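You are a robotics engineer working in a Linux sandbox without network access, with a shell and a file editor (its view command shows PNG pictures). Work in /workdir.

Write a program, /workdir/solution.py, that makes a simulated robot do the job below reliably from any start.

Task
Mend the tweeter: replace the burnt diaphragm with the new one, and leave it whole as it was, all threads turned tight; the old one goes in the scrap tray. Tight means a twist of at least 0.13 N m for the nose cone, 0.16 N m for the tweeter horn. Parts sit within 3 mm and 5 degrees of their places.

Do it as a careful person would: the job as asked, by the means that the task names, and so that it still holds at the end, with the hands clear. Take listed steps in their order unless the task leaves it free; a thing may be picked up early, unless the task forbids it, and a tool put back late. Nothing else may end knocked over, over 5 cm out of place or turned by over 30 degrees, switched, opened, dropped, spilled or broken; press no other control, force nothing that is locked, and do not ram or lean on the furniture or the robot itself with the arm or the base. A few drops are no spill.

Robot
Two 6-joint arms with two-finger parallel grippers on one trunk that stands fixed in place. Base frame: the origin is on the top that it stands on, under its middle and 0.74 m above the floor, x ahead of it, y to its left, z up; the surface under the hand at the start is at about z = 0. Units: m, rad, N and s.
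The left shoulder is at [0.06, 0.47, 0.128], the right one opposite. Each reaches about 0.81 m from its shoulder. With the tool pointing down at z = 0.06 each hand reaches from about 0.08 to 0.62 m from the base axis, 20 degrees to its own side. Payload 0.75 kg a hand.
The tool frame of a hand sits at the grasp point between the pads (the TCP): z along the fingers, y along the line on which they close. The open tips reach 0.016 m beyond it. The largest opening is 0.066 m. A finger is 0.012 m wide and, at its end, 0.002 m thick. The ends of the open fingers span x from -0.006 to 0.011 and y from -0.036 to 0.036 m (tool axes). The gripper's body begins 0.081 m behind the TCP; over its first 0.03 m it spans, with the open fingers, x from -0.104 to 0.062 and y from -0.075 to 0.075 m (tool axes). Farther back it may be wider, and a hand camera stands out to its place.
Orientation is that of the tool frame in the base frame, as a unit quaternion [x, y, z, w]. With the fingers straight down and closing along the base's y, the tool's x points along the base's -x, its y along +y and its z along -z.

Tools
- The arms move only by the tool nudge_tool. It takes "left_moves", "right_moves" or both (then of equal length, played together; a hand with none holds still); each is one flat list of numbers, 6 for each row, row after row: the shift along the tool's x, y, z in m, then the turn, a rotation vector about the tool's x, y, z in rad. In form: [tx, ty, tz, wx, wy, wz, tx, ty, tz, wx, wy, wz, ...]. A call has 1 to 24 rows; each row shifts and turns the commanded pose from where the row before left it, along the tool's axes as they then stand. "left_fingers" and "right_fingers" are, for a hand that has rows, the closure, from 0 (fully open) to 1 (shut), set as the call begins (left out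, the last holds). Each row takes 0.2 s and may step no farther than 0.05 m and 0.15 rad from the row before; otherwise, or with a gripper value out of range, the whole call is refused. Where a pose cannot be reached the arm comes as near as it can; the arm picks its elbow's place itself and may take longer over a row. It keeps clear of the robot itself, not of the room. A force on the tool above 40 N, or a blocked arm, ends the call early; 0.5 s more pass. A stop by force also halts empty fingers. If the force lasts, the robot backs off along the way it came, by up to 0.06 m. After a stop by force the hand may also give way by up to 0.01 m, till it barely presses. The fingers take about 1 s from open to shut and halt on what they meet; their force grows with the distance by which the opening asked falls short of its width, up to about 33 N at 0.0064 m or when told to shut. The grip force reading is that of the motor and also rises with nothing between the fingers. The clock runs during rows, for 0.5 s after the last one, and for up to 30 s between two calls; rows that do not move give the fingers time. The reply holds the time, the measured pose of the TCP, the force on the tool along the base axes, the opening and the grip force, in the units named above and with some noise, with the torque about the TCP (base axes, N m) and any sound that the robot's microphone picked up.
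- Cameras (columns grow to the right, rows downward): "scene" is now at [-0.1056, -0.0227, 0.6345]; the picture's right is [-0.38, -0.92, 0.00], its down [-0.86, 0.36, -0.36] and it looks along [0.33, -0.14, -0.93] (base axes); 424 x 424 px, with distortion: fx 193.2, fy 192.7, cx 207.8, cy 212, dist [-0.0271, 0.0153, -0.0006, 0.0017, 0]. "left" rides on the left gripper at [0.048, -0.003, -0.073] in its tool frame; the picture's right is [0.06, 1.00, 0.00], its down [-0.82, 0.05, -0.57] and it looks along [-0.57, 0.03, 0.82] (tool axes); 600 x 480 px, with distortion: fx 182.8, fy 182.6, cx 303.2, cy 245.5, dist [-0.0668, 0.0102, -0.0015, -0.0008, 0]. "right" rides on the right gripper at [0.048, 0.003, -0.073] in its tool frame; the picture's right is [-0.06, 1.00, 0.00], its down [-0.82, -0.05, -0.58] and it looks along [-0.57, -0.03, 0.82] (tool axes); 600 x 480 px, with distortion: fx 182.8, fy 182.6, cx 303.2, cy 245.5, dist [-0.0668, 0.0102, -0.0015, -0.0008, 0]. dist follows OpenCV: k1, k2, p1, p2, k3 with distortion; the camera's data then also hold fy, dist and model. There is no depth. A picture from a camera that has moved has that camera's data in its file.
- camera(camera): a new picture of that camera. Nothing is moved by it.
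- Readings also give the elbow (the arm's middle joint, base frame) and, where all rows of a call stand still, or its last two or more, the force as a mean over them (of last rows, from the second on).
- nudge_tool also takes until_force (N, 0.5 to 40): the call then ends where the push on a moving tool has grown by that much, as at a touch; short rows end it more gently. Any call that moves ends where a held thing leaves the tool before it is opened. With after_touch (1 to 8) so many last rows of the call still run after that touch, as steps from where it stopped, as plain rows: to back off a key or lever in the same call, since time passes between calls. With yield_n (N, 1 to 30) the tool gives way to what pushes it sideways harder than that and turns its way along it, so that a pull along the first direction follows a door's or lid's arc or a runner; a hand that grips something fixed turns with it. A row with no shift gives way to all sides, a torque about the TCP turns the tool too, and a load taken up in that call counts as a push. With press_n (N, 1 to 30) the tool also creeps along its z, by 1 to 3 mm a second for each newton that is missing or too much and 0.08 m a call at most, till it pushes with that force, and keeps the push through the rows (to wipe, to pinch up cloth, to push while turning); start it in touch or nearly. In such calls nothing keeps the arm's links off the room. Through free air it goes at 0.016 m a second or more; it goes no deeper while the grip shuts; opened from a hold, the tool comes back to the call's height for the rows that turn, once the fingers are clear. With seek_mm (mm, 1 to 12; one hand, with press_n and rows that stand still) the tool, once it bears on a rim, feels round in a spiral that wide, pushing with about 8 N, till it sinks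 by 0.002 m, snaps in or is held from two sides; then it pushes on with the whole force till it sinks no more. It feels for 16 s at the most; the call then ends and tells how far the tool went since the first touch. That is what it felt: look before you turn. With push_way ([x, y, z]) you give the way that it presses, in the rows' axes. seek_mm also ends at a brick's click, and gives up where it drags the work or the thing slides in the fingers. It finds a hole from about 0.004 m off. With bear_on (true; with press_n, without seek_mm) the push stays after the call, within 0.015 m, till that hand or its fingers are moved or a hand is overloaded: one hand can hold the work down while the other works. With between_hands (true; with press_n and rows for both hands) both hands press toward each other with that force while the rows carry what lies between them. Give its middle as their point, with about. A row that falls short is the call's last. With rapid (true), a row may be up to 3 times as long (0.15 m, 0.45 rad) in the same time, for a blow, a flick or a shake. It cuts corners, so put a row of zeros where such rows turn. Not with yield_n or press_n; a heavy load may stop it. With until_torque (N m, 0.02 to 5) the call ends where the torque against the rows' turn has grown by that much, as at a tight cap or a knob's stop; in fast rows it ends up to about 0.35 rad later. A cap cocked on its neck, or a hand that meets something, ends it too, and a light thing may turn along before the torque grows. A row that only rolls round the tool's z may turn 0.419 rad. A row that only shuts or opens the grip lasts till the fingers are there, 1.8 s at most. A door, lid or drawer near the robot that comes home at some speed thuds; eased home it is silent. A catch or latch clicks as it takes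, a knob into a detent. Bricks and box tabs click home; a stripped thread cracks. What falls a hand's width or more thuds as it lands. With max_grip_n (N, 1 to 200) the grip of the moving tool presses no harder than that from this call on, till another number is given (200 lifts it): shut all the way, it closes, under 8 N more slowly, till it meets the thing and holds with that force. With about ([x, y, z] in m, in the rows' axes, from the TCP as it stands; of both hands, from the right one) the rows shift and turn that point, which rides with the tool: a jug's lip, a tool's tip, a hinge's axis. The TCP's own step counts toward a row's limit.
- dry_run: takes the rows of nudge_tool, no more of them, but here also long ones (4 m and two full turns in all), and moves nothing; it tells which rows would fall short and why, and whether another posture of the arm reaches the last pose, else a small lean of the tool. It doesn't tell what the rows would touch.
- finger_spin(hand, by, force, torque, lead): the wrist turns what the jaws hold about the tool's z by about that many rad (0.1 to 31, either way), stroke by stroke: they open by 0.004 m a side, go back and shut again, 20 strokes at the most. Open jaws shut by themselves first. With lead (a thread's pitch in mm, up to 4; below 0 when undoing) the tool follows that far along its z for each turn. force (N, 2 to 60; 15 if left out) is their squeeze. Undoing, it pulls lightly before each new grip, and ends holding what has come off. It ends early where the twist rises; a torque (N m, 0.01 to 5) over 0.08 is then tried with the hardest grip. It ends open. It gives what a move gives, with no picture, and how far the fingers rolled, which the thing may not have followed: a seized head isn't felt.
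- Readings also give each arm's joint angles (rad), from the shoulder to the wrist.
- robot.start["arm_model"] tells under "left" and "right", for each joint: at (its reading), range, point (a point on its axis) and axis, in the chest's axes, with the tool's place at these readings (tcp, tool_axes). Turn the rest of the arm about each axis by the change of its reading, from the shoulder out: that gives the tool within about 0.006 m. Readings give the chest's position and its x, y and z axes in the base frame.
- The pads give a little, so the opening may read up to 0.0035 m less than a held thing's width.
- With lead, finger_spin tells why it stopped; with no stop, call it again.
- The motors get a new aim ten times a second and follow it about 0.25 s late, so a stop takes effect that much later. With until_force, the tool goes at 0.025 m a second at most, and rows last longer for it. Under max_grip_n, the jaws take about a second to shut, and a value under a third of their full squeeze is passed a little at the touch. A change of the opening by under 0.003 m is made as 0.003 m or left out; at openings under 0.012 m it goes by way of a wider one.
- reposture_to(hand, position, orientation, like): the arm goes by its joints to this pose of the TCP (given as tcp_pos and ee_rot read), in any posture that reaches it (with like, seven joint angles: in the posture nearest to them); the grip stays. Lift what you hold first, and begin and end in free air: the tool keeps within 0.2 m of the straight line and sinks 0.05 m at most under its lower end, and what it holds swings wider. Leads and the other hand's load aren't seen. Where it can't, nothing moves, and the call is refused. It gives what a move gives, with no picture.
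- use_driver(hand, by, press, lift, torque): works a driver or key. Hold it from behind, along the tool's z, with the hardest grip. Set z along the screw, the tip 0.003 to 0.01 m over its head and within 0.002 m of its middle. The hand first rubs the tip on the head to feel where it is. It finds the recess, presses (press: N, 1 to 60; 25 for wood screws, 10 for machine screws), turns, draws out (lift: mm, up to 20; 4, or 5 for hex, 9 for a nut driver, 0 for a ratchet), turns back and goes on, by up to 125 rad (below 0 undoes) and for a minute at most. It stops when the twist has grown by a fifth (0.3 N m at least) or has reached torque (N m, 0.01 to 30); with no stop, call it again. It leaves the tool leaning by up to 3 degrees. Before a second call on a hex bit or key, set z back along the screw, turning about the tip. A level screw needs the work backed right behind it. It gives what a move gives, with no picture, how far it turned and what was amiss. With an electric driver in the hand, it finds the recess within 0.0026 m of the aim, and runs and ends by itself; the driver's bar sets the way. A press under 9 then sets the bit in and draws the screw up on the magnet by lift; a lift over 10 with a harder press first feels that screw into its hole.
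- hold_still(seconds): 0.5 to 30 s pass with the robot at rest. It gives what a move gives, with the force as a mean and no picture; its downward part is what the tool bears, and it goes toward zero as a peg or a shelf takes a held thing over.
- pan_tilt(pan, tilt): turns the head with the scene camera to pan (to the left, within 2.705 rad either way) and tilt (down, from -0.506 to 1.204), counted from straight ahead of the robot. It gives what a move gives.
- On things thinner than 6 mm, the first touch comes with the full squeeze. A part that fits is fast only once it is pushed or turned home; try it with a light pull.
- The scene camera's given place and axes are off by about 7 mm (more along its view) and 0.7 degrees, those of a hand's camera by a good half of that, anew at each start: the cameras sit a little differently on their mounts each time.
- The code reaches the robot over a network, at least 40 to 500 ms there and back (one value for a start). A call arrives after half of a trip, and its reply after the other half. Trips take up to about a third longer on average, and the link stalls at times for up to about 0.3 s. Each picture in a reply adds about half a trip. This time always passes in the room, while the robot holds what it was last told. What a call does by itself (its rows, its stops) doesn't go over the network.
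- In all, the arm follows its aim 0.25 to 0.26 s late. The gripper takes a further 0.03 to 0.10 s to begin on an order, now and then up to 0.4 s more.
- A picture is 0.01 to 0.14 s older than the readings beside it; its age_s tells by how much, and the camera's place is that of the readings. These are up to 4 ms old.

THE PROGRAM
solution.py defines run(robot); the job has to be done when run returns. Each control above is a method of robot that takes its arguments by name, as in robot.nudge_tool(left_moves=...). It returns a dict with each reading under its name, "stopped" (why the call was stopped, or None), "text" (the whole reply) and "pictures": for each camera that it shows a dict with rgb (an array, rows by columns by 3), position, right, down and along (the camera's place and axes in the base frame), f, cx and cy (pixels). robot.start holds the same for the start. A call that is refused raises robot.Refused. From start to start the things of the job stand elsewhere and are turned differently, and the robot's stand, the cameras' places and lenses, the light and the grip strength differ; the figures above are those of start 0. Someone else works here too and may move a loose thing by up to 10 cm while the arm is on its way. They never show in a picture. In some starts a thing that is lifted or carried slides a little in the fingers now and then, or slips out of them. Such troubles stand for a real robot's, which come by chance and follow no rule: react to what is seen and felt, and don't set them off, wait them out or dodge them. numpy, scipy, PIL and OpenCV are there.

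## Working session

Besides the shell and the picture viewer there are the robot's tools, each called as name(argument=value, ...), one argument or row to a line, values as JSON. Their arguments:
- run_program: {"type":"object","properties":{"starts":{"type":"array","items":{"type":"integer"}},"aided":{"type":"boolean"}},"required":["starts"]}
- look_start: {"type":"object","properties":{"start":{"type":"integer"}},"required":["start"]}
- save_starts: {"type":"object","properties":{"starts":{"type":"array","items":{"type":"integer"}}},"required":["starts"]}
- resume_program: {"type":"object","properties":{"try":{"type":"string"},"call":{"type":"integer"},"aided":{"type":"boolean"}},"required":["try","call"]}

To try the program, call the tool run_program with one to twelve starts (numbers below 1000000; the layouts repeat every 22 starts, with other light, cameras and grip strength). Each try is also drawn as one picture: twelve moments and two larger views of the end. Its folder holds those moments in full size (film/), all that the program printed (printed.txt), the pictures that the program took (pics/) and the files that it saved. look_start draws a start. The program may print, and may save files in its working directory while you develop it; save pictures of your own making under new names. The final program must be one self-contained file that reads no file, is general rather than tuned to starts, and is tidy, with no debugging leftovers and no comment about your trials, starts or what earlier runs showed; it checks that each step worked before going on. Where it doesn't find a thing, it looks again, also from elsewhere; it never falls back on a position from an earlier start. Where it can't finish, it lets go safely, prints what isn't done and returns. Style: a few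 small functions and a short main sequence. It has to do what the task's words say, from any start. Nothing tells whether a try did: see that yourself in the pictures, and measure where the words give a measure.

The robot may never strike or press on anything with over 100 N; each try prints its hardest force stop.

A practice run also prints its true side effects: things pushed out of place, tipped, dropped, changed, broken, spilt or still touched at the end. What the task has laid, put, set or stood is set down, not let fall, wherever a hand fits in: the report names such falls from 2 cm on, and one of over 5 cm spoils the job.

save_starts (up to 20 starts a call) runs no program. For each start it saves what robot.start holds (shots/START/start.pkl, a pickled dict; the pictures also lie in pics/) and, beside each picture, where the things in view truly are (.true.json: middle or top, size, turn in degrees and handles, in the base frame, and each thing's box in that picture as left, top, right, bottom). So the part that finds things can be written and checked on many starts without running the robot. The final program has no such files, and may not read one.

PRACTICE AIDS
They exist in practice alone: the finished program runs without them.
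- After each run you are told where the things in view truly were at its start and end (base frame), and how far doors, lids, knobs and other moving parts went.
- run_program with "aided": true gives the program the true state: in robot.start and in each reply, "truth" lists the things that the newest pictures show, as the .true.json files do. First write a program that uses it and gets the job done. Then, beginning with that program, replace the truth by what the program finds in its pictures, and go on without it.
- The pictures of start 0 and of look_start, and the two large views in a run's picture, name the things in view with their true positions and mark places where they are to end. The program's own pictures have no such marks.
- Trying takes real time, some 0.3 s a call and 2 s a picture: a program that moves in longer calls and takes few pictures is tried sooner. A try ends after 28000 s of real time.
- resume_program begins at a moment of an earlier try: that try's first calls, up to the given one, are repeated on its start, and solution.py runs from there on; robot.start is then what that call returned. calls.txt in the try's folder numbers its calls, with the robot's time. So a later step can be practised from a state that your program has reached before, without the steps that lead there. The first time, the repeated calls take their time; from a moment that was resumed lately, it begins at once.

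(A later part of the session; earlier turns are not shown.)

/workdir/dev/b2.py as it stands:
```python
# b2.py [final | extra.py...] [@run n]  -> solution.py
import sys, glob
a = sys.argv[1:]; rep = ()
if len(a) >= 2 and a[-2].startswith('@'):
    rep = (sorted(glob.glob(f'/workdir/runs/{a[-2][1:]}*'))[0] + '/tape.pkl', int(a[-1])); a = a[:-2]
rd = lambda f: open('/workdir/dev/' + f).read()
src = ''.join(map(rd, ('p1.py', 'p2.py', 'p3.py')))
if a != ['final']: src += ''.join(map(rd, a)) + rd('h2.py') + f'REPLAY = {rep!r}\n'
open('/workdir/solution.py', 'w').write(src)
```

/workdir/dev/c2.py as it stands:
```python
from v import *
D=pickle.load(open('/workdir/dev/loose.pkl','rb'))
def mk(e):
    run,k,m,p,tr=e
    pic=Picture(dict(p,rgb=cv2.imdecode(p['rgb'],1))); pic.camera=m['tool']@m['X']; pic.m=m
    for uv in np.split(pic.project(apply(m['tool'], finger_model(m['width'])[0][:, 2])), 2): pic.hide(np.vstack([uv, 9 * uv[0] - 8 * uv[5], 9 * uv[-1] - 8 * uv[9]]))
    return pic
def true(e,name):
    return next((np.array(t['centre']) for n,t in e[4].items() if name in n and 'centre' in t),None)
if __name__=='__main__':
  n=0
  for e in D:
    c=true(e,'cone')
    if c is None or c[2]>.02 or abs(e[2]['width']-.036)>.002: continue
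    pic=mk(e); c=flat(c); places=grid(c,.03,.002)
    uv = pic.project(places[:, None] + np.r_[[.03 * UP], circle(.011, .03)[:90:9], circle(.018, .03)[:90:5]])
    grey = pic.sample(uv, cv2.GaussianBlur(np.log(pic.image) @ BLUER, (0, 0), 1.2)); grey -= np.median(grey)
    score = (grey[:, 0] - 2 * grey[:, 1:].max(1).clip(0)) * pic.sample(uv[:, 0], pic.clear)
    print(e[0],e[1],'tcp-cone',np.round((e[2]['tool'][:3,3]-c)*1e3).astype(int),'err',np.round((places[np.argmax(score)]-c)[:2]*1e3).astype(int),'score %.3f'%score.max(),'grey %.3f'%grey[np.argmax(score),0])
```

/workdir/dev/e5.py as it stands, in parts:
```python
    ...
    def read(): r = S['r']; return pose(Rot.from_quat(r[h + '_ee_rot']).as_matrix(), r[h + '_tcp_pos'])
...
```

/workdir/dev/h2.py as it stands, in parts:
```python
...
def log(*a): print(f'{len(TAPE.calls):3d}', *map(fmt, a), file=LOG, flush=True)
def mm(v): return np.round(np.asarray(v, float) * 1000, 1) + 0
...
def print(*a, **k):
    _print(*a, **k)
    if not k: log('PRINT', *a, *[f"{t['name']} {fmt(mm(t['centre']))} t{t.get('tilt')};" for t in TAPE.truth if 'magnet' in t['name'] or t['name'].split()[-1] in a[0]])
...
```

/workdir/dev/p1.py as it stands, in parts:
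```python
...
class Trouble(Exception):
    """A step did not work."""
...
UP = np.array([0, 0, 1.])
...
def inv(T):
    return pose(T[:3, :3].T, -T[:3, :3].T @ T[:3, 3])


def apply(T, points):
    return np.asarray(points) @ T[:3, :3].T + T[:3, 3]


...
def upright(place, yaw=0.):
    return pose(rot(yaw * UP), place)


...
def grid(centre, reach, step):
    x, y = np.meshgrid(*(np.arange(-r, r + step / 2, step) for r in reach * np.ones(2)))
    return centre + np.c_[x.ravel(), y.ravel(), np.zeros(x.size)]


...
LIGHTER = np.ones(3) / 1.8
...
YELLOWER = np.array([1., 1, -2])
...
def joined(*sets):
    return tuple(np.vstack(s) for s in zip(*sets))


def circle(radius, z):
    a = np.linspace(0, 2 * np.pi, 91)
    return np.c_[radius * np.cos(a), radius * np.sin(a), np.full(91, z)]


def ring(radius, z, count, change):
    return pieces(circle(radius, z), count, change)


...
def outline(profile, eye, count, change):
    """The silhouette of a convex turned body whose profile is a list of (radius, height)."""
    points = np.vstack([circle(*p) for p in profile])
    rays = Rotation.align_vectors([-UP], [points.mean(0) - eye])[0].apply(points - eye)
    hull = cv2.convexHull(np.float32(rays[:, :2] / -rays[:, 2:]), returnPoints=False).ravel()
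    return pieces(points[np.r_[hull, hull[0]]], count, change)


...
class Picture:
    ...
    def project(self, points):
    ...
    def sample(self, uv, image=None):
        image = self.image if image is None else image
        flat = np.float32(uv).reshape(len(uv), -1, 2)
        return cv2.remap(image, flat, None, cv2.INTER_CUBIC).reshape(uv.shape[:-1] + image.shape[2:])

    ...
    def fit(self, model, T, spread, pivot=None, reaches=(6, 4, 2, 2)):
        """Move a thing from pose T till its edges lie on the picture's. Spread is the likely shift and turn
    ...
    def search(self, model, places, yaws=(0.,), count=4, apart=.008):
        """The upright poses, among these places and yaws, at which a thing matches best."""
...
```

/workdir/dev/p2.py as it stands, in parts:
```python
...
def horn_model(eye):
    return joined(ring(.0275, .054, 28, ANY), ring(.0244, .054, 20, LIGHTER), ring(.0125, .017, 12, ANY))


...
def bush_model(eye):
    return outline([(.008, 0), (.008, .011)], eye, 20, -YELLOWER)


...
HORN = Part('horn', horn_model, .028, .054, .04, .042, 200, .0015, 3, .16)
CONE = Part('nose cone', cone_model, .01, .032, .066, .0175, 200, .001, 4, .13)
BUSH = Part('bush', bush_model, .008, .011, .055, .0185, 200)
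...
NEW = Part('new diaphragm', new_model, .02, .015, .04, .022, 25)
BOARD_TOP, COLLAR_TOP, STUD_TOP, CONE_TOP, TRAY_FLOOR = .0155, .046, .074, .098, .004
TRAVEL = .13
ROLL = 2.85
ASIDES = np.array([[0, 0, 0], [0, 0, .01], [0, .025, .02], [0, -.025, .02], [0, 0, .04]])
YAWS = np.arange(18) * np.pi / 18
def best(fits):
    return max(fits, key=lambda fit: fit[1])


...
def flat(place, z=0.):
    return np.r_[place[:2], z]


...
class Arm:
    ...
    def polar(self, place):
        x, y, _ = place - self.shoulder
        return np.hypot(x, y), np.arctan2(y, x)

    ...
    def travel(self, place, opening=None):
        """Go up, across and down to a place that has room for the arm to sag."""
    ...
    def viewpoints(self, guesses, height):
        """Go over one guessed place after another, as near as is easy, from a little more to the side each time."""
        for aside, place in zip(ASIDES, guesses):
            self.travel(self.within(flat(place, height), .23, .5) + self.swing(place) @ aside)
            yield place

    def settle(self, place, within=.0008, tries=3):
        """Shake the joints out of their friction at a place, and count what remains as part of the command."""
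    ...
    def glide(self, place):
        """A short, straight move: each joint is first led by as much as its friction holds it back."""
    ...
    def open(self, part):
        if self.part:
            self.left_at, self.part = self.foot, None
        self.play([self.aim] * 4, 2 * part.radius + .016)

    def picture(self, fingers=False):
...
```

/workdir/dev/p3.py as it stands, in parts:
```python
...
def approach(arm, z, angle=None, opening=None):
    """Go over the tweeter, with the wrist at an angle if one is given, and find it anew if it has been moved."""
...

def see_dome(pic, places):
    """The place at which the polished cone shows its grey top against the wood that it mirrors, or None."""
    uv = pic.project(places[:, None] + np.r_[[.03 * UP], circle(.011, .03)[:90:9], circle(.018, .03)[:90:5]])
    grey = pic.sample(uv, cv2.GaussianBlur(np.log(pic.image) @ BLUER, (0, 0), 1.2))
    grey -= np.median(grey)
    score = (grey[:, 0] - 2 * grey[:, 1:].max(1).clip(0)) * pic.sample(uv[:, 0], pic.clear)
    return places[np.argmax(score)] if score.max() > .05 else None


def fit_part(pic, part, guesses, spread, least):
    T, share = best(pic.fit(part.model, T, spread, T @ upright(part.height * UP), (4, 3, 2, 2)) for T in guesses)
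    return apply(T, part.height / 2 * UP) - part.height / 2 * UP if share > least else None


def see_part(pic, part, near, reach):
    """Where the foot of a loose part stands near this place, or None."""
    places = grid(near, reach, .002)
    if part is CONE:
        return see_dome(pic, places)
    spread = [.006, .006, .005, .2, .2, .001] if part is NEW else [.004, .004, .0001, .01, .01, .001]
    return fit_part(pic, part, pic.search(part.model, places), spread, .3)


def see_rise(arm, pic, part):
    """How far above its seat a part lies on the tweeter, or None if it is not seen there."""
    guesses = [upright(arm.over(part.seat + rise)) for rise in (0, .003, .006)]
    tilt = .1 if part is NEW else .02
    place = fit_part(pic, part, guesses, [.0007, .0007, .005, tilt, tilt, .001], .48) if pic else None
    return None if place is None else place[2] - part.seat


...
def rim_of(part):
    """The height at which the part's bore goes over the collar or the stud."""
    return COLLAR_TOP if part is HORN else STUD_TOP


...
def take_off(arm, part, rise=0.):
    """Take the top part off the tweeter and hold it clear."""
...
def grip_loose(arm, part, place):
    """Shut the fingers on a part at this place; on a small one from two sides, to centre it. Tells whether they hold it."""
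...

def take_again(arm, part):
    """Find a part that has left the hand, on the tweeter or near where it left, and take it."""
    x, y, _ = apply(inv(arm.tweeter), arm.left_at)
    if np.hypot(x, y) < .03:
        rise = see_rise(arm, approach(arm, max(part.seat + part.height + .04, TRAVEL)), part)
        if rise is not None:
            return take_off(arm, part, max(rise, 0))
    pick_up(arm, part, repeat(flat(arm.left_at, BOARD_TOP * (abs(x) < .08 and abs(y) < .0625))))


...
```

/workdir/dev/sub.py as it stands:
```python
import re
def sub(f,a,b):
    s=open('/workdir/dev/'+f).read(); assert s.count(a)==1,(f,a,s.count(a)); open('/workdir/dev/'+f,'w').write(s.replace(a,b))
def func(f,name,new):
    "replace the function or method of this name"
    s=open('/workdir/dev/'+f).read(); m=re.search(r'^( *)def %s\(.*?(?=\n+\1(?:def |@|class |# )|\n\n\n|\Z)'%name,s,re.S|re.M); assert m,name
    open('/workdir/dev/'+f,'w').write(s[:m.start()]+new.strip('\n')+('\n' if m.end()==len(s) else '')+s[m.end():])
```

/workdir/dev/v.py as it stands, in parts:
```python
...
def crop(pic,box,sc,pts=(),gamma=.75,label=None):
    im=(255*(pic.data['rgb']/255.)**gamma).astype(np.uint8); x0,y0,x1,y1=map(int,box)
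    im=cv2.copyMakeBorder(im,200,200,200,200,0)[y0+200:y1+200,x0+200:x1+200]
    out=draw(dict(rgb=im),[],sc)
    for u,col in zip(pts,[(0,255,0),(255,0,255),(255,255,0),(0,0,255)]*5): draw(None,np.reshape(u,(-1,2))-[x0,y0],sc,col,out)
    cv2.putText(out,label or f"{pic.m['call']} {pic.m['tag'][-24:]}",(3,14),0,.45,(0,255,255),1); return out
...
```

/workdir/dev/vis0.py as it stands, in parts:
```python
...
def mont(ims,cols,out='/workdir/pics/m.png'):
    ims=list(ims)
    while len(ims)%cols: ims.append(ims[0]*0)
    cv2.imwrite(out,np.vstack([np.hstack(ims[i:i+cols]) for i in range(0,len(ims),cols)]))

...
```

View /workdir/pics/m.png

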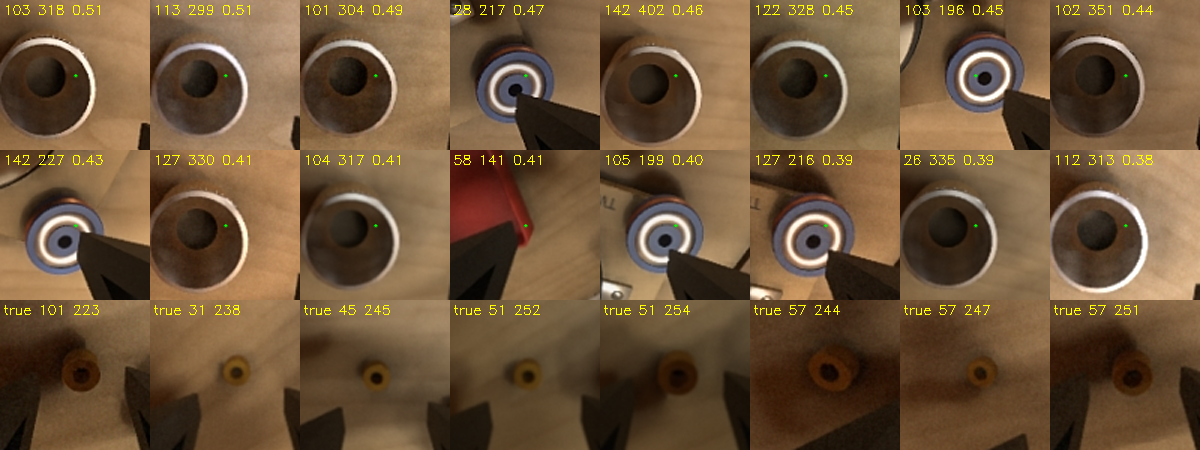

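```bash
cd /workdir/dev && cat > c8.py <<'EOF'
from c2 import *
def spot(inner,z,radii,w,red=np.mean):
    def f(pic,places):
        img=np.float32(np.log(pic.image)@np.array(w,float))
        a=pic.project(places[:,None]+circle(inner,z)[:90:9]); b=pic.project(places[:,None]+np.vstack([circle(r,z)[:90:5] for r in radii]))
        return (red(pic.sample(a,img),1)-pic.sample(b,img).max(1))*pic.sample(a[:,0],pic.clear)
    return f
name=sys.argv[1]
if name=='bush': F=dict(gb=spot(.005,.011,[.016,.023],[0,1,-1]),gb2=spot(.006,.011,[.016,.023],[0,1,-1]),y=spot(.006,.011,[.016,.023],[.5,.5,-1]),y2=spot(.006,.011,[.016,.023],[0,2,-1])); z=.011
else: F=dict(a=spot(0,.031,[.009,.016,.023],[-1,0,2]),b=spot(0,.031,[.016,.023],[-1,0,2]),c=spot(.001,.031,[.016,.023],[-1,0,2]),d=spot(.001,.031,[.012,.023],[-1,0,2])); z=.031
R={k:[] for k in F}
for e in D:
    if e[2]['side']!='right' or e[2]['part']: continue
    pic=mk(e); c=true(e,name); t=flat(e[2]['tool'][:3,3]); h=e[2]['tool'][2,3]; places=grid(t,.14 if h>.085 else .02,.002)
    vis=c is not None and c[2]<.02 and np.linalg.norm(flat(c)-t)<(.13 if h>.085 else .015) and pic.sample(pic.project(flat(c,z)[None,None]),pic.clear)[0,0]
    m=true(e,'magnet'); off=np.linalg.norm(places-flat(m),axis=1)>.09 if m is not None else np.ones(len(places),bool)
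    for k,f in F.items():
        s=f(pic,places); near=np.linalg.norm(places-flat(c),axis=1)<.025 if c is not None else np.zeros(len(s),bool)
        i=np.argmax(np.where(near,s,-9)); j=np.argmax(np.where(near|~off,-9,s))
        R[k].append((e[0],e[1],s[i] if vis else np.nan,(places[i]-flat(c))[:2]*1e3 if vis else None,s[j] if h>.085 else -9,np.linalg.norm(flat(c)-t) if vis else 9,places[j],h))
for k,r in R.items():
    Fa=np.sort([x[4] for x in r])[::-1]; print(k,'false',Fa[:8].round(2))
    for nm,sel in ('high',lambda x:x[7]>.085 and x[5]<.015),('far',lambda x:x[7]>.085 and .015<x[5]<9),('low',lambda x:x[7]<=.085 and x[5]<9):
        q=[x for x in r if sel(x)]
        if q: E=np.array([x[3] for x in q]); T=np.sort([x[2] for x in q]); print('   ',nm,len(q),T[:4].round(2),np.median(T).round(2),'err',E.mean(0).round(1),E.std(0).round(1))
EOF
python3 c8.py cone > /tmp/a1 & python3 c8.py bush; wait; cat /tmp/a1
```

```text
gb false [0.2  0.2  0.19 0.17 0.17 0.16 0.14 0.14]
    high 17 [0.31 0.32 0.32 0.33] 0.35 err [-1.6 -1.6] [1.3 4. ]
    far 1 [0.23] 0.23 err [-1.9  8.6] [0. 0.]
    low 47 [0.11 0.12 0.13 0.14] 0.19 err [-2.  -0.4] [1.3 2.5]
gb2 false [0.16 0.16 0.14 0.14 0.14 0.14 0.13 0.13]
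    high 17 [0.28 0.28 0.29 0.3 ] 0.32 err [-1.7 -1.3] [1.4 3.8]
    far 1 [0.2] 0.2 err [-1.9  8.6] [0. 0.]
    low 47 [0.09 0.1  0.11 0.14] 0.22 err [-1.7 -0.6] [1.5 2.2]
y false [0.22 0.21 0.2  0.2  0.19 0.18 0.18 0.17]
    high 17 [0.3  0.31 0.32 0.32] 0.36 err [-1.8 -1.4] [1.3 3.7]
    far 1 [0.2] 0.2 err [-1.9  8.6] [0. 0.]
    low 47 [0.06 0.06 0.09 0.13] 0.22 err [-1.8 -0.7] [1.5 2.3]
y2 false [0.31 0.3  0.21 0.2  0.14 0.08 0.07 0.07]
    high 17 [0.06 0.1  0.1  0.1 ] 0.15 err [ 0.7 -0.4] [1.4 3.3]
    far 1 [0.05] 0.05 err [-1.9  4.6] [0. 0.]
    low 47 [-0. -0. -0. -0.] 0.01 err [ -4.8 -10. ] [6.5 9.7]
a false [0.41 0.41 0.4  0.37 0.36 0.29 0.26 0.26]
    high 32 [0.35 0.35 0.37 0.37] 0.48 err [-0.4  0.5] [1.4 2.5]
    far 6 [0.48 0.53 0.56 0.56] 0.56 err [-0.7 -1.1] [4.4 2.9]
b false [0.64 0.63 0.61 0.6  0.59 0.59 0.57 0.57]
    high 32 [0.35 0.35 0.37 0.39] 0.48 err [-0.4  0.6] [1.4 2.5]
    far 6 [0.55 0.56 0.57 0.6 ] 0.59 err [-0.7 -1.1] [4.4 2.9]
c false [0.6  0.6  0.6  0.56 0.54 0.54 0.54 0.52]
    high 32 [0.22 0.24 0.24 0.25] 0.35 err [-0.4  0.7] [1.6 2.4]
    far 6 [0.4  0.47 0.51 0.55] 0.53 err [-0.7 -1.1] [4.4 2.9]
d false [0.6  0.54 0.52 0.46 0.4  0.39 0.35 0.29]
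    high 32 [0.22 0.24 0.24 0.25] 0.35 err [-0.4  0.7] [1.6 2.4]
    far 6 [0.4  0.42 0.47 0.51] 0.49 err [-0.7 -1.5] [4.4 2.5]
```

```bash
cd /workdir/dev && cat > c9.py <<'EOF'
from c2 import *
ims=[]
for key in [('63',361),('62',360),('127',330),('101',304),('57',341),('101',306),('44',331),('47',348)]:
    e=[e for e in D if (e[0][9:],e[1])==key][0]; pic=mk(e); c=true(e,'horn')
    Tm,s=best(pic.fit(horn_model,T,[.004,.004,.0001,.01,.01,.001],T@upright(.054*UP),(4,3,2,2)) for T in pic.search(horn_model,grid(flat(c),.012,.002)))
    uv=np.round(pic.project(c[None])[0]); h=60 if e[2]['tool'][2,3]>.1 else 90
    ims.append(crop(pic,(uv[0]-h,uv[1]-h,uv[0]+h,uv[1]+h),180/h,[pic.project(apply(Tm,horn_model(0)[0][:,2]))],gamma=1,label=f"{key} {s:.2f}"))
mont(ims,4)
EOF
python3 c9.py
```

```text
(no output)
```

View /workdir/pics/m.png

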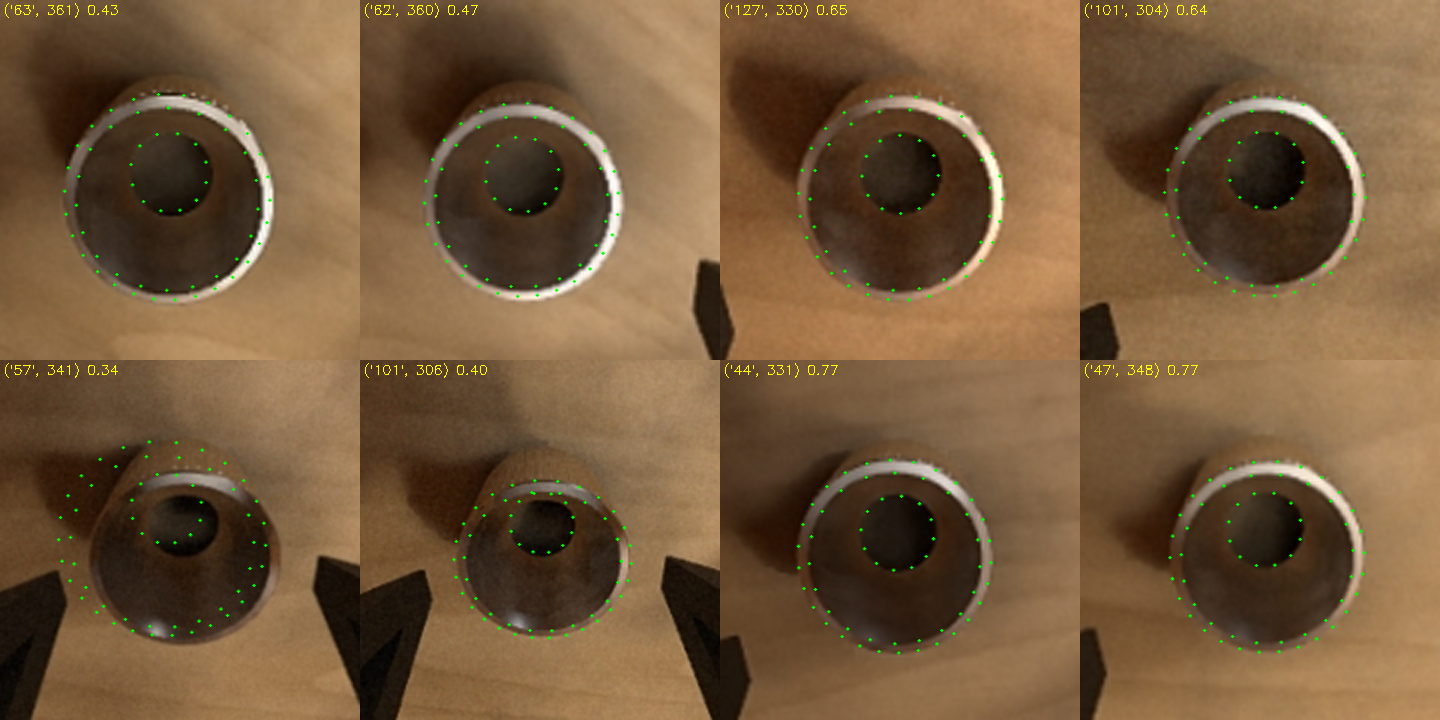

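```bash
cd /workdir/dev && python3 - <<'EOF'
from sub import *
func('p3.py','see_dome','''def see_glint(pic, places):
    """The place at which the polished cone shows the white glint on its tip, or None."""
    uv = pic.project(places[:, None] + np.vstack([.031 * UP] + [circle(r, .031)[::5] for r in (.009, .016, .023)]))
    white = pic.sample(uv, np.float32(np.log(pic.image) @ [-1, 0, 2]))
    score = (white[:, 0] - white[:, 1:].max(1)) * pic.sample(uv[:, 0], pic.clear)
    return places[np.argmax(score)] if score.max() > .25 else None
''')
func('p3.py','see_part','''def see_part(pic, part, near, reach, least=.4):
    """Where the foot of a loose part stands near this place, or None."""
    places = grid(near, reach, .002)
    if part is CONE:
        return see_glint(pic, places)
    tilt, height = .2 if part is NEW else .01, .0001 if part is BUSH else .005
    return fit_part(pic, part, pic.search(part.model, places), [.005, .005, height, tilt, tilt, .001], least)
''')
sub('p2.py',"return outline([(.008, 0), (.008, .011)], eye, 20, -YELLOWER)","return joined(outline([(.008, 0), (.008, .011)], eye, 20, -YELLOWER), ring(.0035, .011, 10, LIGHTER))")
EOF
cat > c7.py <<'EOF'
from c2 import *
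P={'horn':HORN,'bush':BUSH,'new':NEW}; name=sys.argv[1]; part=P[name]; T=[];Fa=[]
if len(sys.argv)>2: part=part._replace(model=eval(sys.argv[2]))
for e in D[::1]:
    if e[2]['part']: continue
    c=true(e,name); t=flat(e[2]['tool'][:3,3]); h=e[2]['tool'][2,3]
    if abs(e[2]['width']-min(.066,2*part.radius+.016))>.002 and h<.085 or name!='new' and e[2]['side']=='left': continue
    pic=mk(e); z=0 if name!='new' else .012
    vis=c is not None and c[2]<.035 and np.linalg.norm(flat(c)-t)<.12 and pic.sample(pic.project(c[None,None]),pic.clear)[0,0]
    tilt, height = .2 if name=='new' else .01, .0001 if name=='bush' else .005
    def go(places): return best(pic.fit(part.model, T, [.005, .005, height, tilt, tilt, .001], T @ upright(part.height * UP), (4, 3, 2, 2)) for T in pic.search(part.model, places))
    if vis and '58' not in e[0]:
        Tm,s=go(grid(flat(c,z),.012,.002)); T.append((round(s,2),e[0][9:],e[1],int(h*1e3),int(1e3*np.linalg.norm(flat(c)-t))))
    if h>.085 and (len(Fa)<50 or '58' in e[0] and e[1]%3==0):
        pl=grid(flat(t,z),.14,.002)
        if c is not None: pl=pl[np.linalg.norm(pl-flat(c,z),axis=1)>.03]
        Tm,s=go(pl); Fa.append((round(s,2),e[0][9:],e[1]))
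T.sort(); Fa.sort(reverse=True)
f=lambda L:' '.join('/'.join(map(str,x)) for x in L)
hi=[x for x in T if x[3]>85]; lo=[x for x in T if x[3]<=85]
print(name,'false',len(Fa),f(Fa[:8]),'| med',Fa[len(Fa)//2][0],'\n high',f(hi[:6]),hi[len(hi)//2][0],'\n low',f(lo[:6]),lo[len(lo)//2][0])
EOF
timeout 550 python3 c7.py horn > /tmp/a1 2>&1 & timeout 550 python3 c7.py bush > /tmp/a2 2>&1; wait; cat /tmp/a1 /tmp/a2
```

```text
horn false 57 0.37/113/191 0.37/112/257 0.37/103/318 0.37/101/304 0.36/142/402 0.36/127/330 0.35/28/217 0.35/26/245 | med 0.3 
 high 0.52/127/270/107/78 0.53/46/242/88/83 0.6/127/244/89/79 0.62/63/296/105/79 0.64/112/230/88/82 0.67/102/274/105/78 0.81 
 low 0.45/62/364/84/3 0.48/63/365/82/4 0.55/101/220/85/78 0.64/54/329/78/0 0.65/103/321/78/1 0.65/142/406/81/1 0.71
bush false 57 0.41/101/304 0.38/113/299 0.37/58/144 0.36/58/126 0.36/142/227 0.36/127/330 0.36/103/318 0.35/105/199 | med 0.26 
 high 0.53/57/247/99/56 0.56/51/252/86/6 0.67/45/245/87/4 0.68/31/238/86/12 0.7/63/265/89/0 0.72/142/306/90/3 0.76 
 low 0.34/51/254/36/1 0.39/57/251/32/2 0.4/104/233/35/2 0.44/142/308/36/1 0.45/101/223/33/2 0.47/45/247/37/0 0.61
```

```bash
cd /workdir/dev && python3 - <<'EOF'
from sub import *
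sub('p3.py','least=.4):','least=.45):')
sub('p2.py','ASIDES = np.array([[0, 0, 0], [0, 0, .01], [0, .025, .02], [0, -.025, .02], [0, 0, .04]])','ASIDES = np.array([[0, 0, 0], [0, 0, .06], [0, 0, .12], [0, .04, .04], [0, -.04, .04]])')
sub('p2.py','as near as is easy, from a little more to the side each time.','as near as is easy, and each time a little differently.')
func('p3.py','pick_up','''def close_in(arm, part, near):
    """Look for a loose part round this place, then from right over it and from close by. Gives its place, or None."""
    pic, high = arm.picture(), (part.height + .08) * UP
    place = see_part(pic, part, near, .03)
    if place is None:
        place = see_part(pic, part, near, .14)
    if place is not None and np.linalg.norm(place + high - arm.at) > .025:
        arm.travel(place + high)
        place = see_part(arm.picture(), part, place, .03)
    if place is not None:
        arm.settle(place + (part.height + .026) * UP)
        return place if part is CONE else see_part(arm.picture(), part, place, .008, .3)


def pick_up(arm, part, guesses):
    """Take a loose part that stands at or near one of these places."""
    arm.open(part)
    for near in arm.viewpoints(guesses, part.height + .08):
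        place = close_in(arm, part, near)
        if place is not None:
            arm.glide(place + part.hold * UP)
            if grip_loose(arm, part, place):
                return arm.glide(arm.foot + .02 * UP)
            arm.open(part)
    raise Trouble('it could not be picked up')
''')
func('p3.py','take_again','''def take_again(arm, part):
    """Find a part that has left the hand, on the tweeter or near where it left, and take it."""
    x, y, z = apply(inv(arm.tweeter), arm.left_at)
    if np.hypot(x, y) < .03:
        rise = see_rise(arm, approach(arm, max(part.seat + part.height + .04, TRAVEL)), part)
        if rise is not None or z < rim_of(part):
            return take_off(arm, part, max(rise or 0, 0))
    pick_up(arm, part, repeat(flat(arm.left_at, BOARD_TOP * (abs(x) < .08 and abs(y) < .0625))))
''')
EOF
cat > e30.py <<'EOF'

# experiment: every pick-up gets a wrong guess
_pick_up = pick_up
def pick_up(arm, part, guesses):
    rng = np.random.default_rng(int(abs(arm.read[0, 3]) * 1e6) % 9973)
    near = next(guesses)
    for _ in range(200):
        a, r = rng.uniform(0, 7), rng.uniform(.06, .1); g = near + [r * np.cos(a), r * np.sin(a), 0]
        if .25 < arm.polar(g)[0] < .52 and np.linalg.norm(g[:2]) > .14 and (g[0] < .21 or g[1] < min(near[1] + .02, -.33)): break
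    log('WRONG', part.name, mm(g - near))
    return _pick_up(arm, part, repeat(g))
EOF
cd .. && python3 dev/b2.py e30.py
```

```text
(no output)
```

run_program(
  starts=[60,58,64,65,66,67,70,71,72,75,77,83],
  aided=true,
)

```text
start 60: the program ran to its end; ended at 961 s after 420 calls; force stops 0; side effects: none; picture: runs/026_start60/film.png
truly, at the start (base frame, m): tweeter magnet middle [0.182, -0.057, 0.037], turned -83.0 degrees; new diaphragm middle [0.139, 0.149, 0.014], turned 85.0 degrees; nose cone middle [0.182, -0.057, 0.082], turned -83.0 degrees; tweeter horn middle [0.182, -0.057, 0.067], turned -83.0 degrees; scrap top [0.14, -0.255, 0.004], turned -61.0 degrees; tweeter leaflet middle [0.393, -0.021, 0.133], turned -86.0 degrees; scrap tray middle [0.14, -0.255, 0.014], turned -61.0 degrees; peg board middle [0.14, 0.257, 0.008], turned -82.0 degrees
truly, at the end (base frame, m): tweeter magnet middle [0.18, -0.066, 0.037], turned -85.0 degrees; new diaphragm middle [0.18, -0.066, 0.047], turned 18.0 degrees; nose cone middle [0.18, -0.066, 0.082], turned -2.0 degrees; tweeter horn middle [0.18, -0.066, 0.067], turned 134.0 degrees; burnt diaphragm middle [0.143, -0.256, 0.012], turned 9.0 degrees; scrap top [0.14, -0.255, 0.004], turned -61.0 degrees; blue t-shirt middle [0.368, 0.528, 0.044], its own corners (two of the hem, then the upper outer ends) [[0.36, 0.622, 0.003], [0.386, 0.518, 0.002], [0.239, 0.609, 0.012], [0.427, 0.597, 0.001]], the middle of its top edge [0.336, 0.418, 0.005], 12% lying open; scrap tray middle [0.14, -0.255, 0.014], turned -61.0 degrees; peg board middle [0.14, 0.257, 0.008], turned -82.0 degrees; tweeter leaflet middle [0.393, -0.021, 0.133], turned -86.0 degrees
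The tweeter is mended.

start 58: the program ran to its end; ended at 1025 s after 424 calls; force stops 0; side effects: none; picture: runs/026_start58/film.png
truly, at the start (base frame, m): tweeter magnet middle [0.144, -0.003, 0.037], turned -109.0 degrees; new diaphragm middle [0.157, 0.193, 0.016], turned 150.0 degrees; brass bush middle [0.144, -0.003, 0.06], turned -109.0 degrees; nose cone middle [0.144, -0.003, 0.082], turned -109.0 degrees; tweeter horn middle [0.144, -0.003, 0.067], turned -109.0 degrees; burnt diaphragm middle [0.144, -0.003, 0.047], turned -109.0 degrees; scrap top [0.21, -0.234, 0.004], turned -117.0 degrees; tweeter leaflet middle [0.407, -0.035, 0.133], turned -91.0 degrees; scrap tray middle [0.21, -0.234, 0.014], turned -117.0 degrees; peg board middle [0.111, 0.249, 0.008], turned -96.0 degrees
truly, at the end (base frame, m): tweeter magnet middle [0.141, -0.015, 0.037], turned -113.0 degrees; new diaphragm middle [0.141, -0.015, 0.047], turned 92.0 degrees; nose cone middle [0.141, -0.015, 0.082], turned -177.0 degrees; tweeter horn middle [0.141, -0.015, 0.067], turned 111.0 degrees; burnt diaphragm middle [0.209, -0.236, 0.012], turned -50.0 degrees; scrap top [0.21, -0.234, 0.004], turned -117.0 degrees; blue t-shirt middle [0.368, 0.528, 0.044], its own corners (two of the hem, then the upper outer ends) [[0.36, 0.622, 0.003], [0.386, 0.518, 0.002], [0.239, 0.609, 0.012], [0.427, 0.597, 0.001]], the middle of its top edge [0.336, 0.418, 0.005], 12% lying open; scrap tray middle [0.21, -0.234, 0.014], turned -117.0 degrees; peg board middle [0.111, 0.249, 0.008], turned -96.0 degrees; tweeter leaflet middle [0.407, -0.035, 0.133], turned -91.0 degrees
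The tweeter is mended.

start 64: the program ran to its end; ended at 1037 s after 453 calls; force stops 0; side effects: none; picture: runs/026_start64/film.png
truly, at the start (base frame, m): tweeter magnet middle [0.164, -0.015, 0.037], turned -37.0 degrees; new diaphragm middle [0.091, 0.226, 0.016], turned 38.0 degrees; nose cone middle [0.164, -0.015, 0.082], turned -37.0 degrees; tweeter horn middle [0.164, -0.015, 0.067], turned -37.0 degrees; scrap top [0.114, -0.241, 0.004], turned -108.0 degrees; tweeter leaflet middle [0.403, 0.026, 0.133], turned -93.0 degrees; peg board middle [0.159, 0.246, 0.008], turned -64.0 degrees; scrap tray middle [0.114, -0.241, 0.014], turned -108.0 degrees
truly, at the end (base frame, m): tweeter magnet middle [0.165, -0.032, 0.037], turned -41.0 degrees; new diaphragm middle [0.165, -0.032, 0.047], turned 101.0 degrees; nose cone middle [0.165, -0.032, 0.082], turned 176.0 degrees; tweeter horn middle [0.165, -0.032, 0.067], turned 135.0 degrees; burnt diaphragm middle [0.111, -0.24, 0.012], turned 51.0 degrees; scrap top [0.115, -0.241, 0.004], turned -108.0 degrees; blue t-shirt middle [0.367, 0.528, 0.044], its own corners (two of the hem, then the upper outer ends) [[0.359, 0.622, 0.003], [0.386, 0.518, 0.002], [0.239, 0.609, 0.012], [0.427, 0.597, 0.001]], the middle of its top edge [0.336, 0.418, 0.005], 12% lying open; peg board middle [0.159, 0.246, 0.008], turned -64.0 degrees; scrap tray middle [0.115, -0.241, 0.014], turned -108.0 degrees; tweeter leaflet middle [0.403, 0.026, 0.133], turned -93.0 degrees
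Trouble with the nose cone: it has slipped out of the fingers.
The tweeter is mended.

start 65: the program ran to its end; ended at 938 s after 413 calls; force stops 0; side effects: none; picture: runs/026_start65/film.png
truly, at the start (base frame, m): tweeter magnet middle [0.175, -0.08, 0.037], turned -92.0 degrees; new diaphragm middle [0.101, 0.094, 0.016], turned 29.0 degrees; nose cone middle [0.175, -0.08, 0.082], turned -92.0 degrees; tweeter horn middle [0.175, -0.08, 0.067], turned -92.0 degrees; scrap top [0.163, -0.326, 0.004], turned -67.0 degrees; blue t-shirt middle [0.368, 0.478, 0.044], its own corners (two of the hem, then the upper outer ends) [[0.36, 0.572, 0.003], [0.386, 0.468, 0.002], [0.239, 0.559, 0.012], [0.427, 0.547, 0.001]], the middle of its top edge [0.336, 0.368, 0.005], 12% lying open; scrap tray middle [0.163, -0.326, 0.014], turned -67.0 degrees; peg board middle [0.157, 0.199, 0.008], turned -80.0 degrees
truly, at the end (base frame, m): tweeter magnet middle [0.17, -0.09, 0.037], turned -90.0 degrees; new diaphragm middle [0.169, -0.091, 0.047], turned -42.0 degrees; nose cone middle [0.17, -0.09, 0.082], turned 167.0 degrees; tweeter horn middle [0.17, -0.09, 0.067], turned 134.0 degrees; burnt diaphragm middle [0.162, -0.33, 0.012], turned -14.0 degrees; scrap top [0.163, -0.326, 0.004], turned -67.0 degrees; blue t-shirt middle [0.368, 0.478, 0.044], its own corners (two of the hem, then the upper outer ends) [[0.36, 0.572, 0.003], [0.386, 0.468, 0.002], [0.239, 0.559, 0.012], [0.427, 0.547, 0.001]], the middle of its top edge [0.336, 0.368, 0.005], 12% lying open; scrap tray middle [0.163, -0.326, 0.014], turned -67.0 degrees; peg board middle [0.157, 0.199, 0.008], turned -80.0 degrees
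The tweeter is mended.

start 66: the program ran to its end; ended at 897 s after 402 calls; force stops 0; side effects: none; picture: runs/026_start66/film.png
truly, at the start (base frame, m): tweeter magnet middle [0.16, -0.122, 0.037], turned -87.0 degrees; new diaphragm middle [0.166, 0.067, 0.016], turned 160.0 degrees; nose cone middle [0.16, -0.122, 0.082], turned -87.0 degrees; tweeter horn middle [0.16, -0.122, 0.067], turned -87.0 degrees; scrap top [0.123, -0.292, 0.004], turned -93.0 degrees; blue t-shirt middle [0.368, 0.428, 0.044], its own corners (two of the hem, then the upper outer ends) [[0.36, 0.522, 0.003], [0.386, 0.418, 0.002], [0.239, 0.509, 0.012], [0.427, 0.497, 0.001]], the middle of its top edge [0.336, 0.318, 0.005], 12% lying open; tweeter leaflet middle [0.395, -0.11, 0.133], turned -91.0 degrees; scrap tray middle [0.123, -0.292, 0.014], turned -93.0 degrees
truly, at the end (base frame, m): tweeter magnet middle [0.158, -0.129, 0.037], turned -89.0 degrees; new diaphragm middle [0.159, -0.129, 0.047], turned 97.0 degrees; brass bush middle [0.159, -0.129, 0.06], turned -179.0 degrees; nose cone middle [0.158, -0.129, 0.082], turned -26.0 degrees; tweeter horn middle [0.158, -0.129, 0.067], turned 136.0 degrees; burnt diaphragm middle [0.124, -0.292, 0.012], turned 23.0 degrees; scrap top [0.123, -0.292, 0.004], turned -93.0 degrees; blue t-shirt middle [0.368, 0.428, 0.044], its own corners (two of the hem, then the upper outer ends) [[0.36, 0.522, 0.003], [0.386, 0.418, 0.002], [0.239, 0.509, 0.012], [0.427, 0.497, 0.001]], the middle of its top edge [0.336, 0.318, 0.005], 12% lying open; scrap tray middle [0.123, -0.292, 0.014], turned -93.0 degrees; tweeter leaflet middle [0.395, -0.11, 0.133], turned -91.0 degrees; peg board middle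 [0.108, 0.173, 0.008], turned -102.0 degrees
The tweeter is mended.

start 67: the program ran to its end; ended at 960 s after 417 calls; force stops 0; side effects: none; picture: runs/026_start67/film.png
truly, at the start (base frame, m): tweeter magnet middle [0.163, -0.052, 0.037], turned -88.0 degrees; new diaphragm middle [0.089, 0.118, 0.016], turned 59.0 degrees; brass bush middle [0.163, -0.052, 0.06], turned -88.0 degrees; nose cone middle [0.163, -0.052, 0.082], turned -88.0 degrees; tweeter horn middle [0.163, -0.052, 0.067], turned -88.0 degrees; burnt diaphragm middle [0.163, -0.052, 0.047], turned -88.0 degrees; scrap top [0.18, -0.279, 0.004], turned -121.0 degrees; tweeter leaflet middle [0.393, -0.023, 0.133], turned -83.0 degrees; peg board middle [0.171, 0.165, 0.008], turned -94.0 degrees; scrap tray middle [0.18, -0.279, 0.014], turned -121.0 degrees
truly, at the end (base frame, m): tweeter magnet middle [0.16, -0.056, 0.037], turned -86.0 degrees; new diaphragm middle [0.16, -0.056, 0.047], turned -19.0 degrees; nose cone middle [0.16, -0.056, 0.082], turned -32.0 degrees; tweeter horn middle [0.16, -0.056, 0.067], turned 143.0 degrees; burnt diaphragm middle [0.179, -0.279, 0.012], turned -11.0 degrees; scrap top [0.18, -0.279, 0.004], turned -121.0 degrees; blue t-shirt middle [0.368, 0.428, 0.044], its own corners (two of the hem, then the upper outer ends) [[0.36, 0.522, 0.003], [0.386, 0.418, 0.002], [0.239, 0.509, 0.012], [0.427, 0.497, 0.001]], the middle of its top edge [0.336, 0.318, 0.005], 12% lying open; scrap tray middle [0.18, -0.279, 0.014], turned -121.0 degrees; peg board middle [0.171, 0.165, 0.008], turned -94.0 degrees; tweeter leaflet middle [0.393, -0.023, 0.133], turned -83.0 degrees
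The tweeter is mended.

start 70: the program ran to its end; ended at 1125 s after 460 calls; force stops 0; side effects: none; picture: runs/026_start70/film.png
truly, at the start (base frame, m): tweeter magnet middle [0.15, -0.012, 0.037], turned -115.0 degrees; new diaphragm middle [0.177, 0.165, 0.016], turned 24.0 degrees; nose cone middle [0.15, -0.012, 0.082], turned -115.0 degrees; tweeter horn middle [0.15, -0.012, 0.067], turned -115.0 degrees; burnt diaphragm middle [0.15, -0.012, 0.047], turned -115.0 degrees; scrap top [0.16, -0.193, 0.004], turned -89.0 degrees; tweeter leaflet middle [0.391, -0.008, 0.133], turned -90.0 degrees; scrap tray middle [0.16, -0.193, 0.014], turned -89.0 degrees; peg board middle [0.102, 0.25, 0.008], turned -90.0 degrees
truly, at the end (base frame, m): tweeter magnet middle [0.146, -0.023, 0.037], turned -117.0 degrees; new diaphragm middle [0.146, -0.022, 0.047], turned -27.0 degrees; nose cone middle [0.146, -0.023, 0.082], turned -27.0 degrees; tweeter horn middle [0.149, -0.019, 0.073], turned 95.0 degrees; burnt diaphragm middle [0.16, -0.191, 0.012], turned -160.0 degrees; scrap top [0.16, -0.193, 0.004], turned -89.0 degrees; scrap tray middle [0.16, -0.193, 0.014], turned -89.0 degrees; blue t-shirt middle [0.368, 0.528, 0.044], its own corners (two of the hem, then the upper outer ends) [[0.36, 0.622, 0.003], [0.386, 0.518, 0.002], [0.239, 0.609, 0.012], [0.427, 0.597, 0.001]], the middle of its top edge [0.336, 0.418, 0.005], 12% lying open; tweeter leaflet middle [0.391, -0.008, 0.133], turned -90.0 degrees; peg board middle [0.102, 0.25, 0.008], turned -90.0 degrees
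Trouble with the bush: it has slipped out of the fingers.
Trouble with the horn: it has slipped out of the fingers.
Trouble with the horn: the right hand does not get where it has to go.
Trouble with the horn: the right hand does not get where it has to go.
Trouble with the horn: the right hand does not get where it has to go.
Stopped: the horn could not be dealt with.
Not done: fit the horn.

start 71: the program ran to its end; ended at 1203 s after 510 calls; force stops 0; side effects: none; picture: runs/026_start71/film.png
truly, at the start (base frame, m): tweeter magnet middle [0.203, 0.024, 0.037], turned -83.0 degrees; new diaphragm middle [0.145, 0.167, 0.016], turned -131.0 degrees; brass bush middle [0.203, 0.024, 0.06], turned -83.0 degrees; nose cone middle [0.203, 0.024, 0.082], turned -83.0 degrees; tweeter horn middle [0.203, 0.024, 0.067], turned -83.0 degrees; burnt diaphragm middle [0.203, 0.024, 0.047], turned -83.0 degrees; scrap top [0.201, -0.264, 0.004], turned -74.0 degrees; tweeter leaflet middle [0.394, 0.043, 0.133], turned -89.0 degrees; scrap tray middle [0.201, -0.264, 0.014], turned -74.0 degrees; peg board middle [0.147, 0.253, 0.008], turned -74.0 degrees; blue t-shirt middle [0.367, 0.528, 0.044], its own corners (two of the hem, then the upper outer ends) [[0.359, 0.622, 0.003], [0.386, 0.518, 0.002], [0.239, 0.609, 0.012], [0.427, 0.597, 0.001]], the middle of its top edge [0.336, 0.418, 0.005], 12% lying open
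truly, at the end (base frame, m): tweeter magnet middle [0.197, 0.003, 0.037], turned -84.0 degrees; new diaphragm middle [0.197, 0.002, 0.047], turned -178.0 degrees; brass bush middle [0.197, 0.004, 0.06], turned -156.0 degrees; nose cone middle [0.197, 0.003, 0.082], turned -70.0 degrees; tweeter horn middle [0.525, -0.324, 0.028], turned -147.0 degrees; burnt diaphragm middle [0.201, -0.264, 0.012], turned -31.0 degrees; scrap top [0.201, -0.264, 0.004], turned -74.0 degrees; blue t-shirt middle [0.367, 0.528, 0.044], its own corners (two of the hem, then the upper outer ends) [[0.359, 0.622, 0.003], [0.386, 0.518, 0.002], [0.239, 0.609, 0.012], [0.427, 0.597, 0.001]], the middle of its top edge [0.336, 0.418, 0.005], 12% lying open; scrap tray middle [0.201, -0.264, 0.014], turned -74.0 degrees; peg board middle [0.147, 0.253, 0.008], turned -74.0 degrees; tweeter leaflet middle [0.394, 0.043, 0.133], turned -89.0 degrees
Trouble with the bush: it does not go on.
Trouble with the horn: it has slipped out of the fingers.
Trouble with the horn: it could not be picked up.
Trouble with the horn: it could not be picked up.
Trouble with the horn: it could not be picked up.
Stopped: the horn could not be dealt with.
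Not done: fit the horn.

start 72: the program ran to its end; ended at 1054 s after 445 calls; force stops 0; side effects: none; picture: runs/026_start72/film.png
truly, at the start (base frame, m): tweeter magnet middle [0.162, -0.026, 0.037], turned -60.0 degrees; new diaphragm middle [0.144, 0.213, 0.016], turned 18.0 degrees; brass bush middle [0.162, -0.026, 0.06], turned -60.0 degrees; nose cone middle [0.162, -0.026, 0.082], turned -60.0 degrees; tweeter horn middle [0.162, -0.026, 0.067], turned -60.0 degrees; burnt diaphragm middle [0.162, -0.026, 0.047], turned -60.0 degrees; scrap top [0.139, -0.251, 0.004], turned -79.0 degrees; tweeter leaflet middle [0.403, 0.022, 0.133], turned -93.0 degrees; scrap tray middle [0.139, -0.251, 0.014], turned -79.0 degrees; peg board middle [0.155, 0.259, 0.008], turned -110.0 degrees
truly, at the end (base frame, m): tweeter magnet middle [0.162, -0.039, 0.037], turned -62.0 degrees; new diaphragm middle [0.162, -0.038, 0.047], turned -51.0 degrees; nose cone middle [0.162, -0.039, 0.082], turned 56.0 degrees; tweeter horn middle [0.162, -0.039, 0.067], turned 175.0 degrees; burnt diaphragm middle [0.139, -0.253, 0.012], turned 23.0 degrees; scrap top [0.139, -0.25, 0.004], turned -79.0 degrees; blue t-shirt middle [0.367, 0.528, 0.044], its own corners (two of the hem, then the upper outer ends) [[0.359, 0.622, 0.003], [0.386, 0.518, 0.002], [0.239, 0.609, 0.012], [0.427, 0.597, 0.001]], the middle of its top edge [0.336, 0.418, 0.005], 12% lying open; peg board middle [0.156, 0.259, 0.008], turned -110.0 degrees; scrap tray middle [0.139, -0.25, 0.014], turned -79.0 degrees
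The tweeter is mended.

start 75: the program ran to its end; ended at 974 s after 437 calls; force stops 1, the hardest at 40 N; side effects: none; picture: runs/026_start75/film.png
truly, at the start (base frame, m): tweeter magnet middle [0.157, -0.09, 0.037], turned -126.0 degrees; new diaphragm middle [0.102, 0.172, 0.016], turned -159.0 degrees; nose cone middle [0.157, -0.09, 0.082], turned -126.0 degrees; tweeter horn middle [0.157, -0.09, 0.067], turned -126.0 degrees; scrap top [0.123, -0.29, 0.004], turned -115.0 degrees; blue t-shirt middle [0.367, 0.428, 0.044], its own corners (two of the hem, then the upper outer ends) [[0.359, 0.522, 0.003], [0.386, 0.418, 0.002], [0.239, 0.509, 0.012], [0.427, 0.497, 0.001]], the middle of its top edge [0.336, 0.318, 0.005], 12% lying open; tweeter leaflet middle [0.403, -0.141, 0.133], turned -88.0 degrees; scrap tray middle [0.123, -0.29, 0.014], turned -115.0 degrees; peg board middle [0.158, 0.199, 0.008], turned -57.0 degrees
truly, at the end (base frame, m): tweeter magnet middle [0.149, -0.119, 0.037], turned -159.0 degrees; new diaphragm middle [0.149, -0.119, 0.047], turned 93.0 degrees; nose cone middle [0.149, -0.119, 0.082], turned -152.0 degrees; tweeter horn middle [0.149, -0.119, 0.067], turned 93.0 degrees; burnt diaphragm middle [0.128, -0.297, 0.012], turned -38.0 degrees; scrap top [0.123, -0.29, 0.004], turned -115.0 degrees; blue t-shirt middle [0.367, 0.428, 0.044], its own corners (two of the hem, then the upper outer ends) [[0.359, 0.522, 0.003], [0.386, 0.418, 0.002], [0.239, 0.509, 0.012], [0.427, 0.497, 0.001]], the middle of its top edge [0.336, 0.318, 0.005], 12% lying open; scrap tray middle [0.123, -0.29, 0.014], turned -115.0 degrees; tweeter leaflet middle [0.403, -0.141, 0.133], turned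 -88.0 degrees; peg board middle [0.158, 0.199, 0.008], turned -57.0 degrees
Trouble with the bush: stopped in row 9 (right hand): the force on the tool passed its limit at 40 N (the readings are from after the stop); the commanded pose is now the measured one.
The tweeter is mended.

start 77: the program ran to its end; ended at 960 s after 405 calls; force stops 0; side effects: none; picture: runs/026_start77/film.png
truly, at the start (base frame, m): tweeter magnet middle [0.222, -0.039, 0.037], turned -91.0 degrees; new diaphragm middle [0.104, 0.151, 0.013], turned 0.0 degrees; nose cone middle [0.222, -0.039, 0.082], turned -91.0 degrees; tweeter horn middle [0.222, -0.039, 0.067], turned -91.0 degrees; burnt diaphragm middle [0.222, -0.039, 0.047], turned -91.0 degrees; scrap top [0.128, -0.205, 0.004], turned -94.0 degrees; tweeter leaflet middle [0.405, 0.062, 0.133], turned -90.0 degrees; peg board middle [0.189, 0.236, 0.008], turned -86.0 degrees; scrap tray middle [0.128, -0.205, 0.014], turned -94.0 degrees
truly, at the end (base frame, m): tweeter magnet middle [0.214, -0.049, 0.037], turned -88.0 degrees; new diaphragm middle [0.214, -0.049, 0.047], turned -58.0 degrees; nose cone middle [0.214, -0.049, 0.082], turned -5.0 degrees; tweeter horn middle [0.214, -0.049, 0.067], turned 143.0 degrees; burnt diaphragm middle [0.13, -0.204, 0.012], turned -136.0 degrees; scrap top [0.128, -0.205, 0.004], turned -94.0 degrees; blue t-shirt middle [0.367, 0.528, 0.044], its own corners (two of the hem, then the upper outer ends) [[0.359, 0.622, 0.003], [0.386, 0.518, 0.002], [0.239, 0.609, 0.012], [0.427, 0.597, 0.001]], the middle of its top edge [0.336, 0.418, 0.005], 12% lying open; peg board middle [0.189, 0.236, 0.008], turned -86.0 degrees; scrap tray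 middle [0.128, -0.205, 0.014], turned -94.0 degrees; tweeter leaflet middle [0.405, 0.062, 0.133], turned -90.0 degrees
The tweeter is mended.

start 83: the program ran to its end; ended at 1027 s after 443 calls; force stops 0; side effects: none; picture: runs/026_start83/film.png
truly, at the start (base frame, m): tweeter magnet middle [0.203, -0.012, 0.037], turned -100.0 degrees; new diaphragm middle [0.092, 0.161, 0.016], turned -155.0 degrees; nose cone middle [0.203, -0.012, 0.082], turned -100.0 degrees; tweeter horn middle [0.203, -0.012, 0.067], turned -100.0 degrees; burnt diaphragm middle [0.203, -0.012, 0.047], turned -100.0 degrees; scrap top [0.154, -0.215, 0.004], turned -60.0 degrees; tweeter leaflet middle [0.4, -0.004, 0.133], turned -88.0 degrees; peg board middle [0.154, 0.229, 0.008], turned -106.0 degrees; scrap tray middle [0.154, -0.215, 0.014], turned -60.0 degrees; blue t-shirt middle [0.368, 0.528, 0.044], its own corners (two of the hem, then the upper outer ends) [[0.36, 0.622, 0.003], [0.386, 0.518, 0.002], [0.239, 0.609, 0.012], [0.427, 0.597, 0.001]], the middle of its top edge [0.336, 0.418, 0.005], 12% lying open
truly, at the end (base frame, m): tweeter magnet middle [0.194, -0.02, 0.037], turned -98.0 degrees; new diaphragm middle [0.194, -0.02, 0.047], turned 129.0 degrees; nose cone middle [0.194, -0.02, 0.082], turned 105.0 degrees; tweeter horn middle [0.194, -0.02, 0.067], turned 120.0 degrees; burnt diaphragm middle [0.151, -0.213, 0.012], turned -160.0 degrees; scrap top [0.154, -0.215, 0.004], turned -60.0 degrees; blue t-shirt middle [0.368, 0.528, 0.044], its own corners (two of the hem, then the upper outer ends) [[0.36, 0.622, 0.003], [0.386, 0.518, 0.002], [0.239, 0.609, 0.012], [0.427, 0.597, 0.001]], the middle of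 its top edge [0.336, 0.418, 0.005], 12% lying open; peg board middle [0.154, 0.229, 0.008], turned -106.0 degrees; scrap tray middle [0.154, -0.215, 0.014], turned -60.0 degrees
Trouble with the horn: it has slipped out of the fingers.
The tweeter is mended.
```

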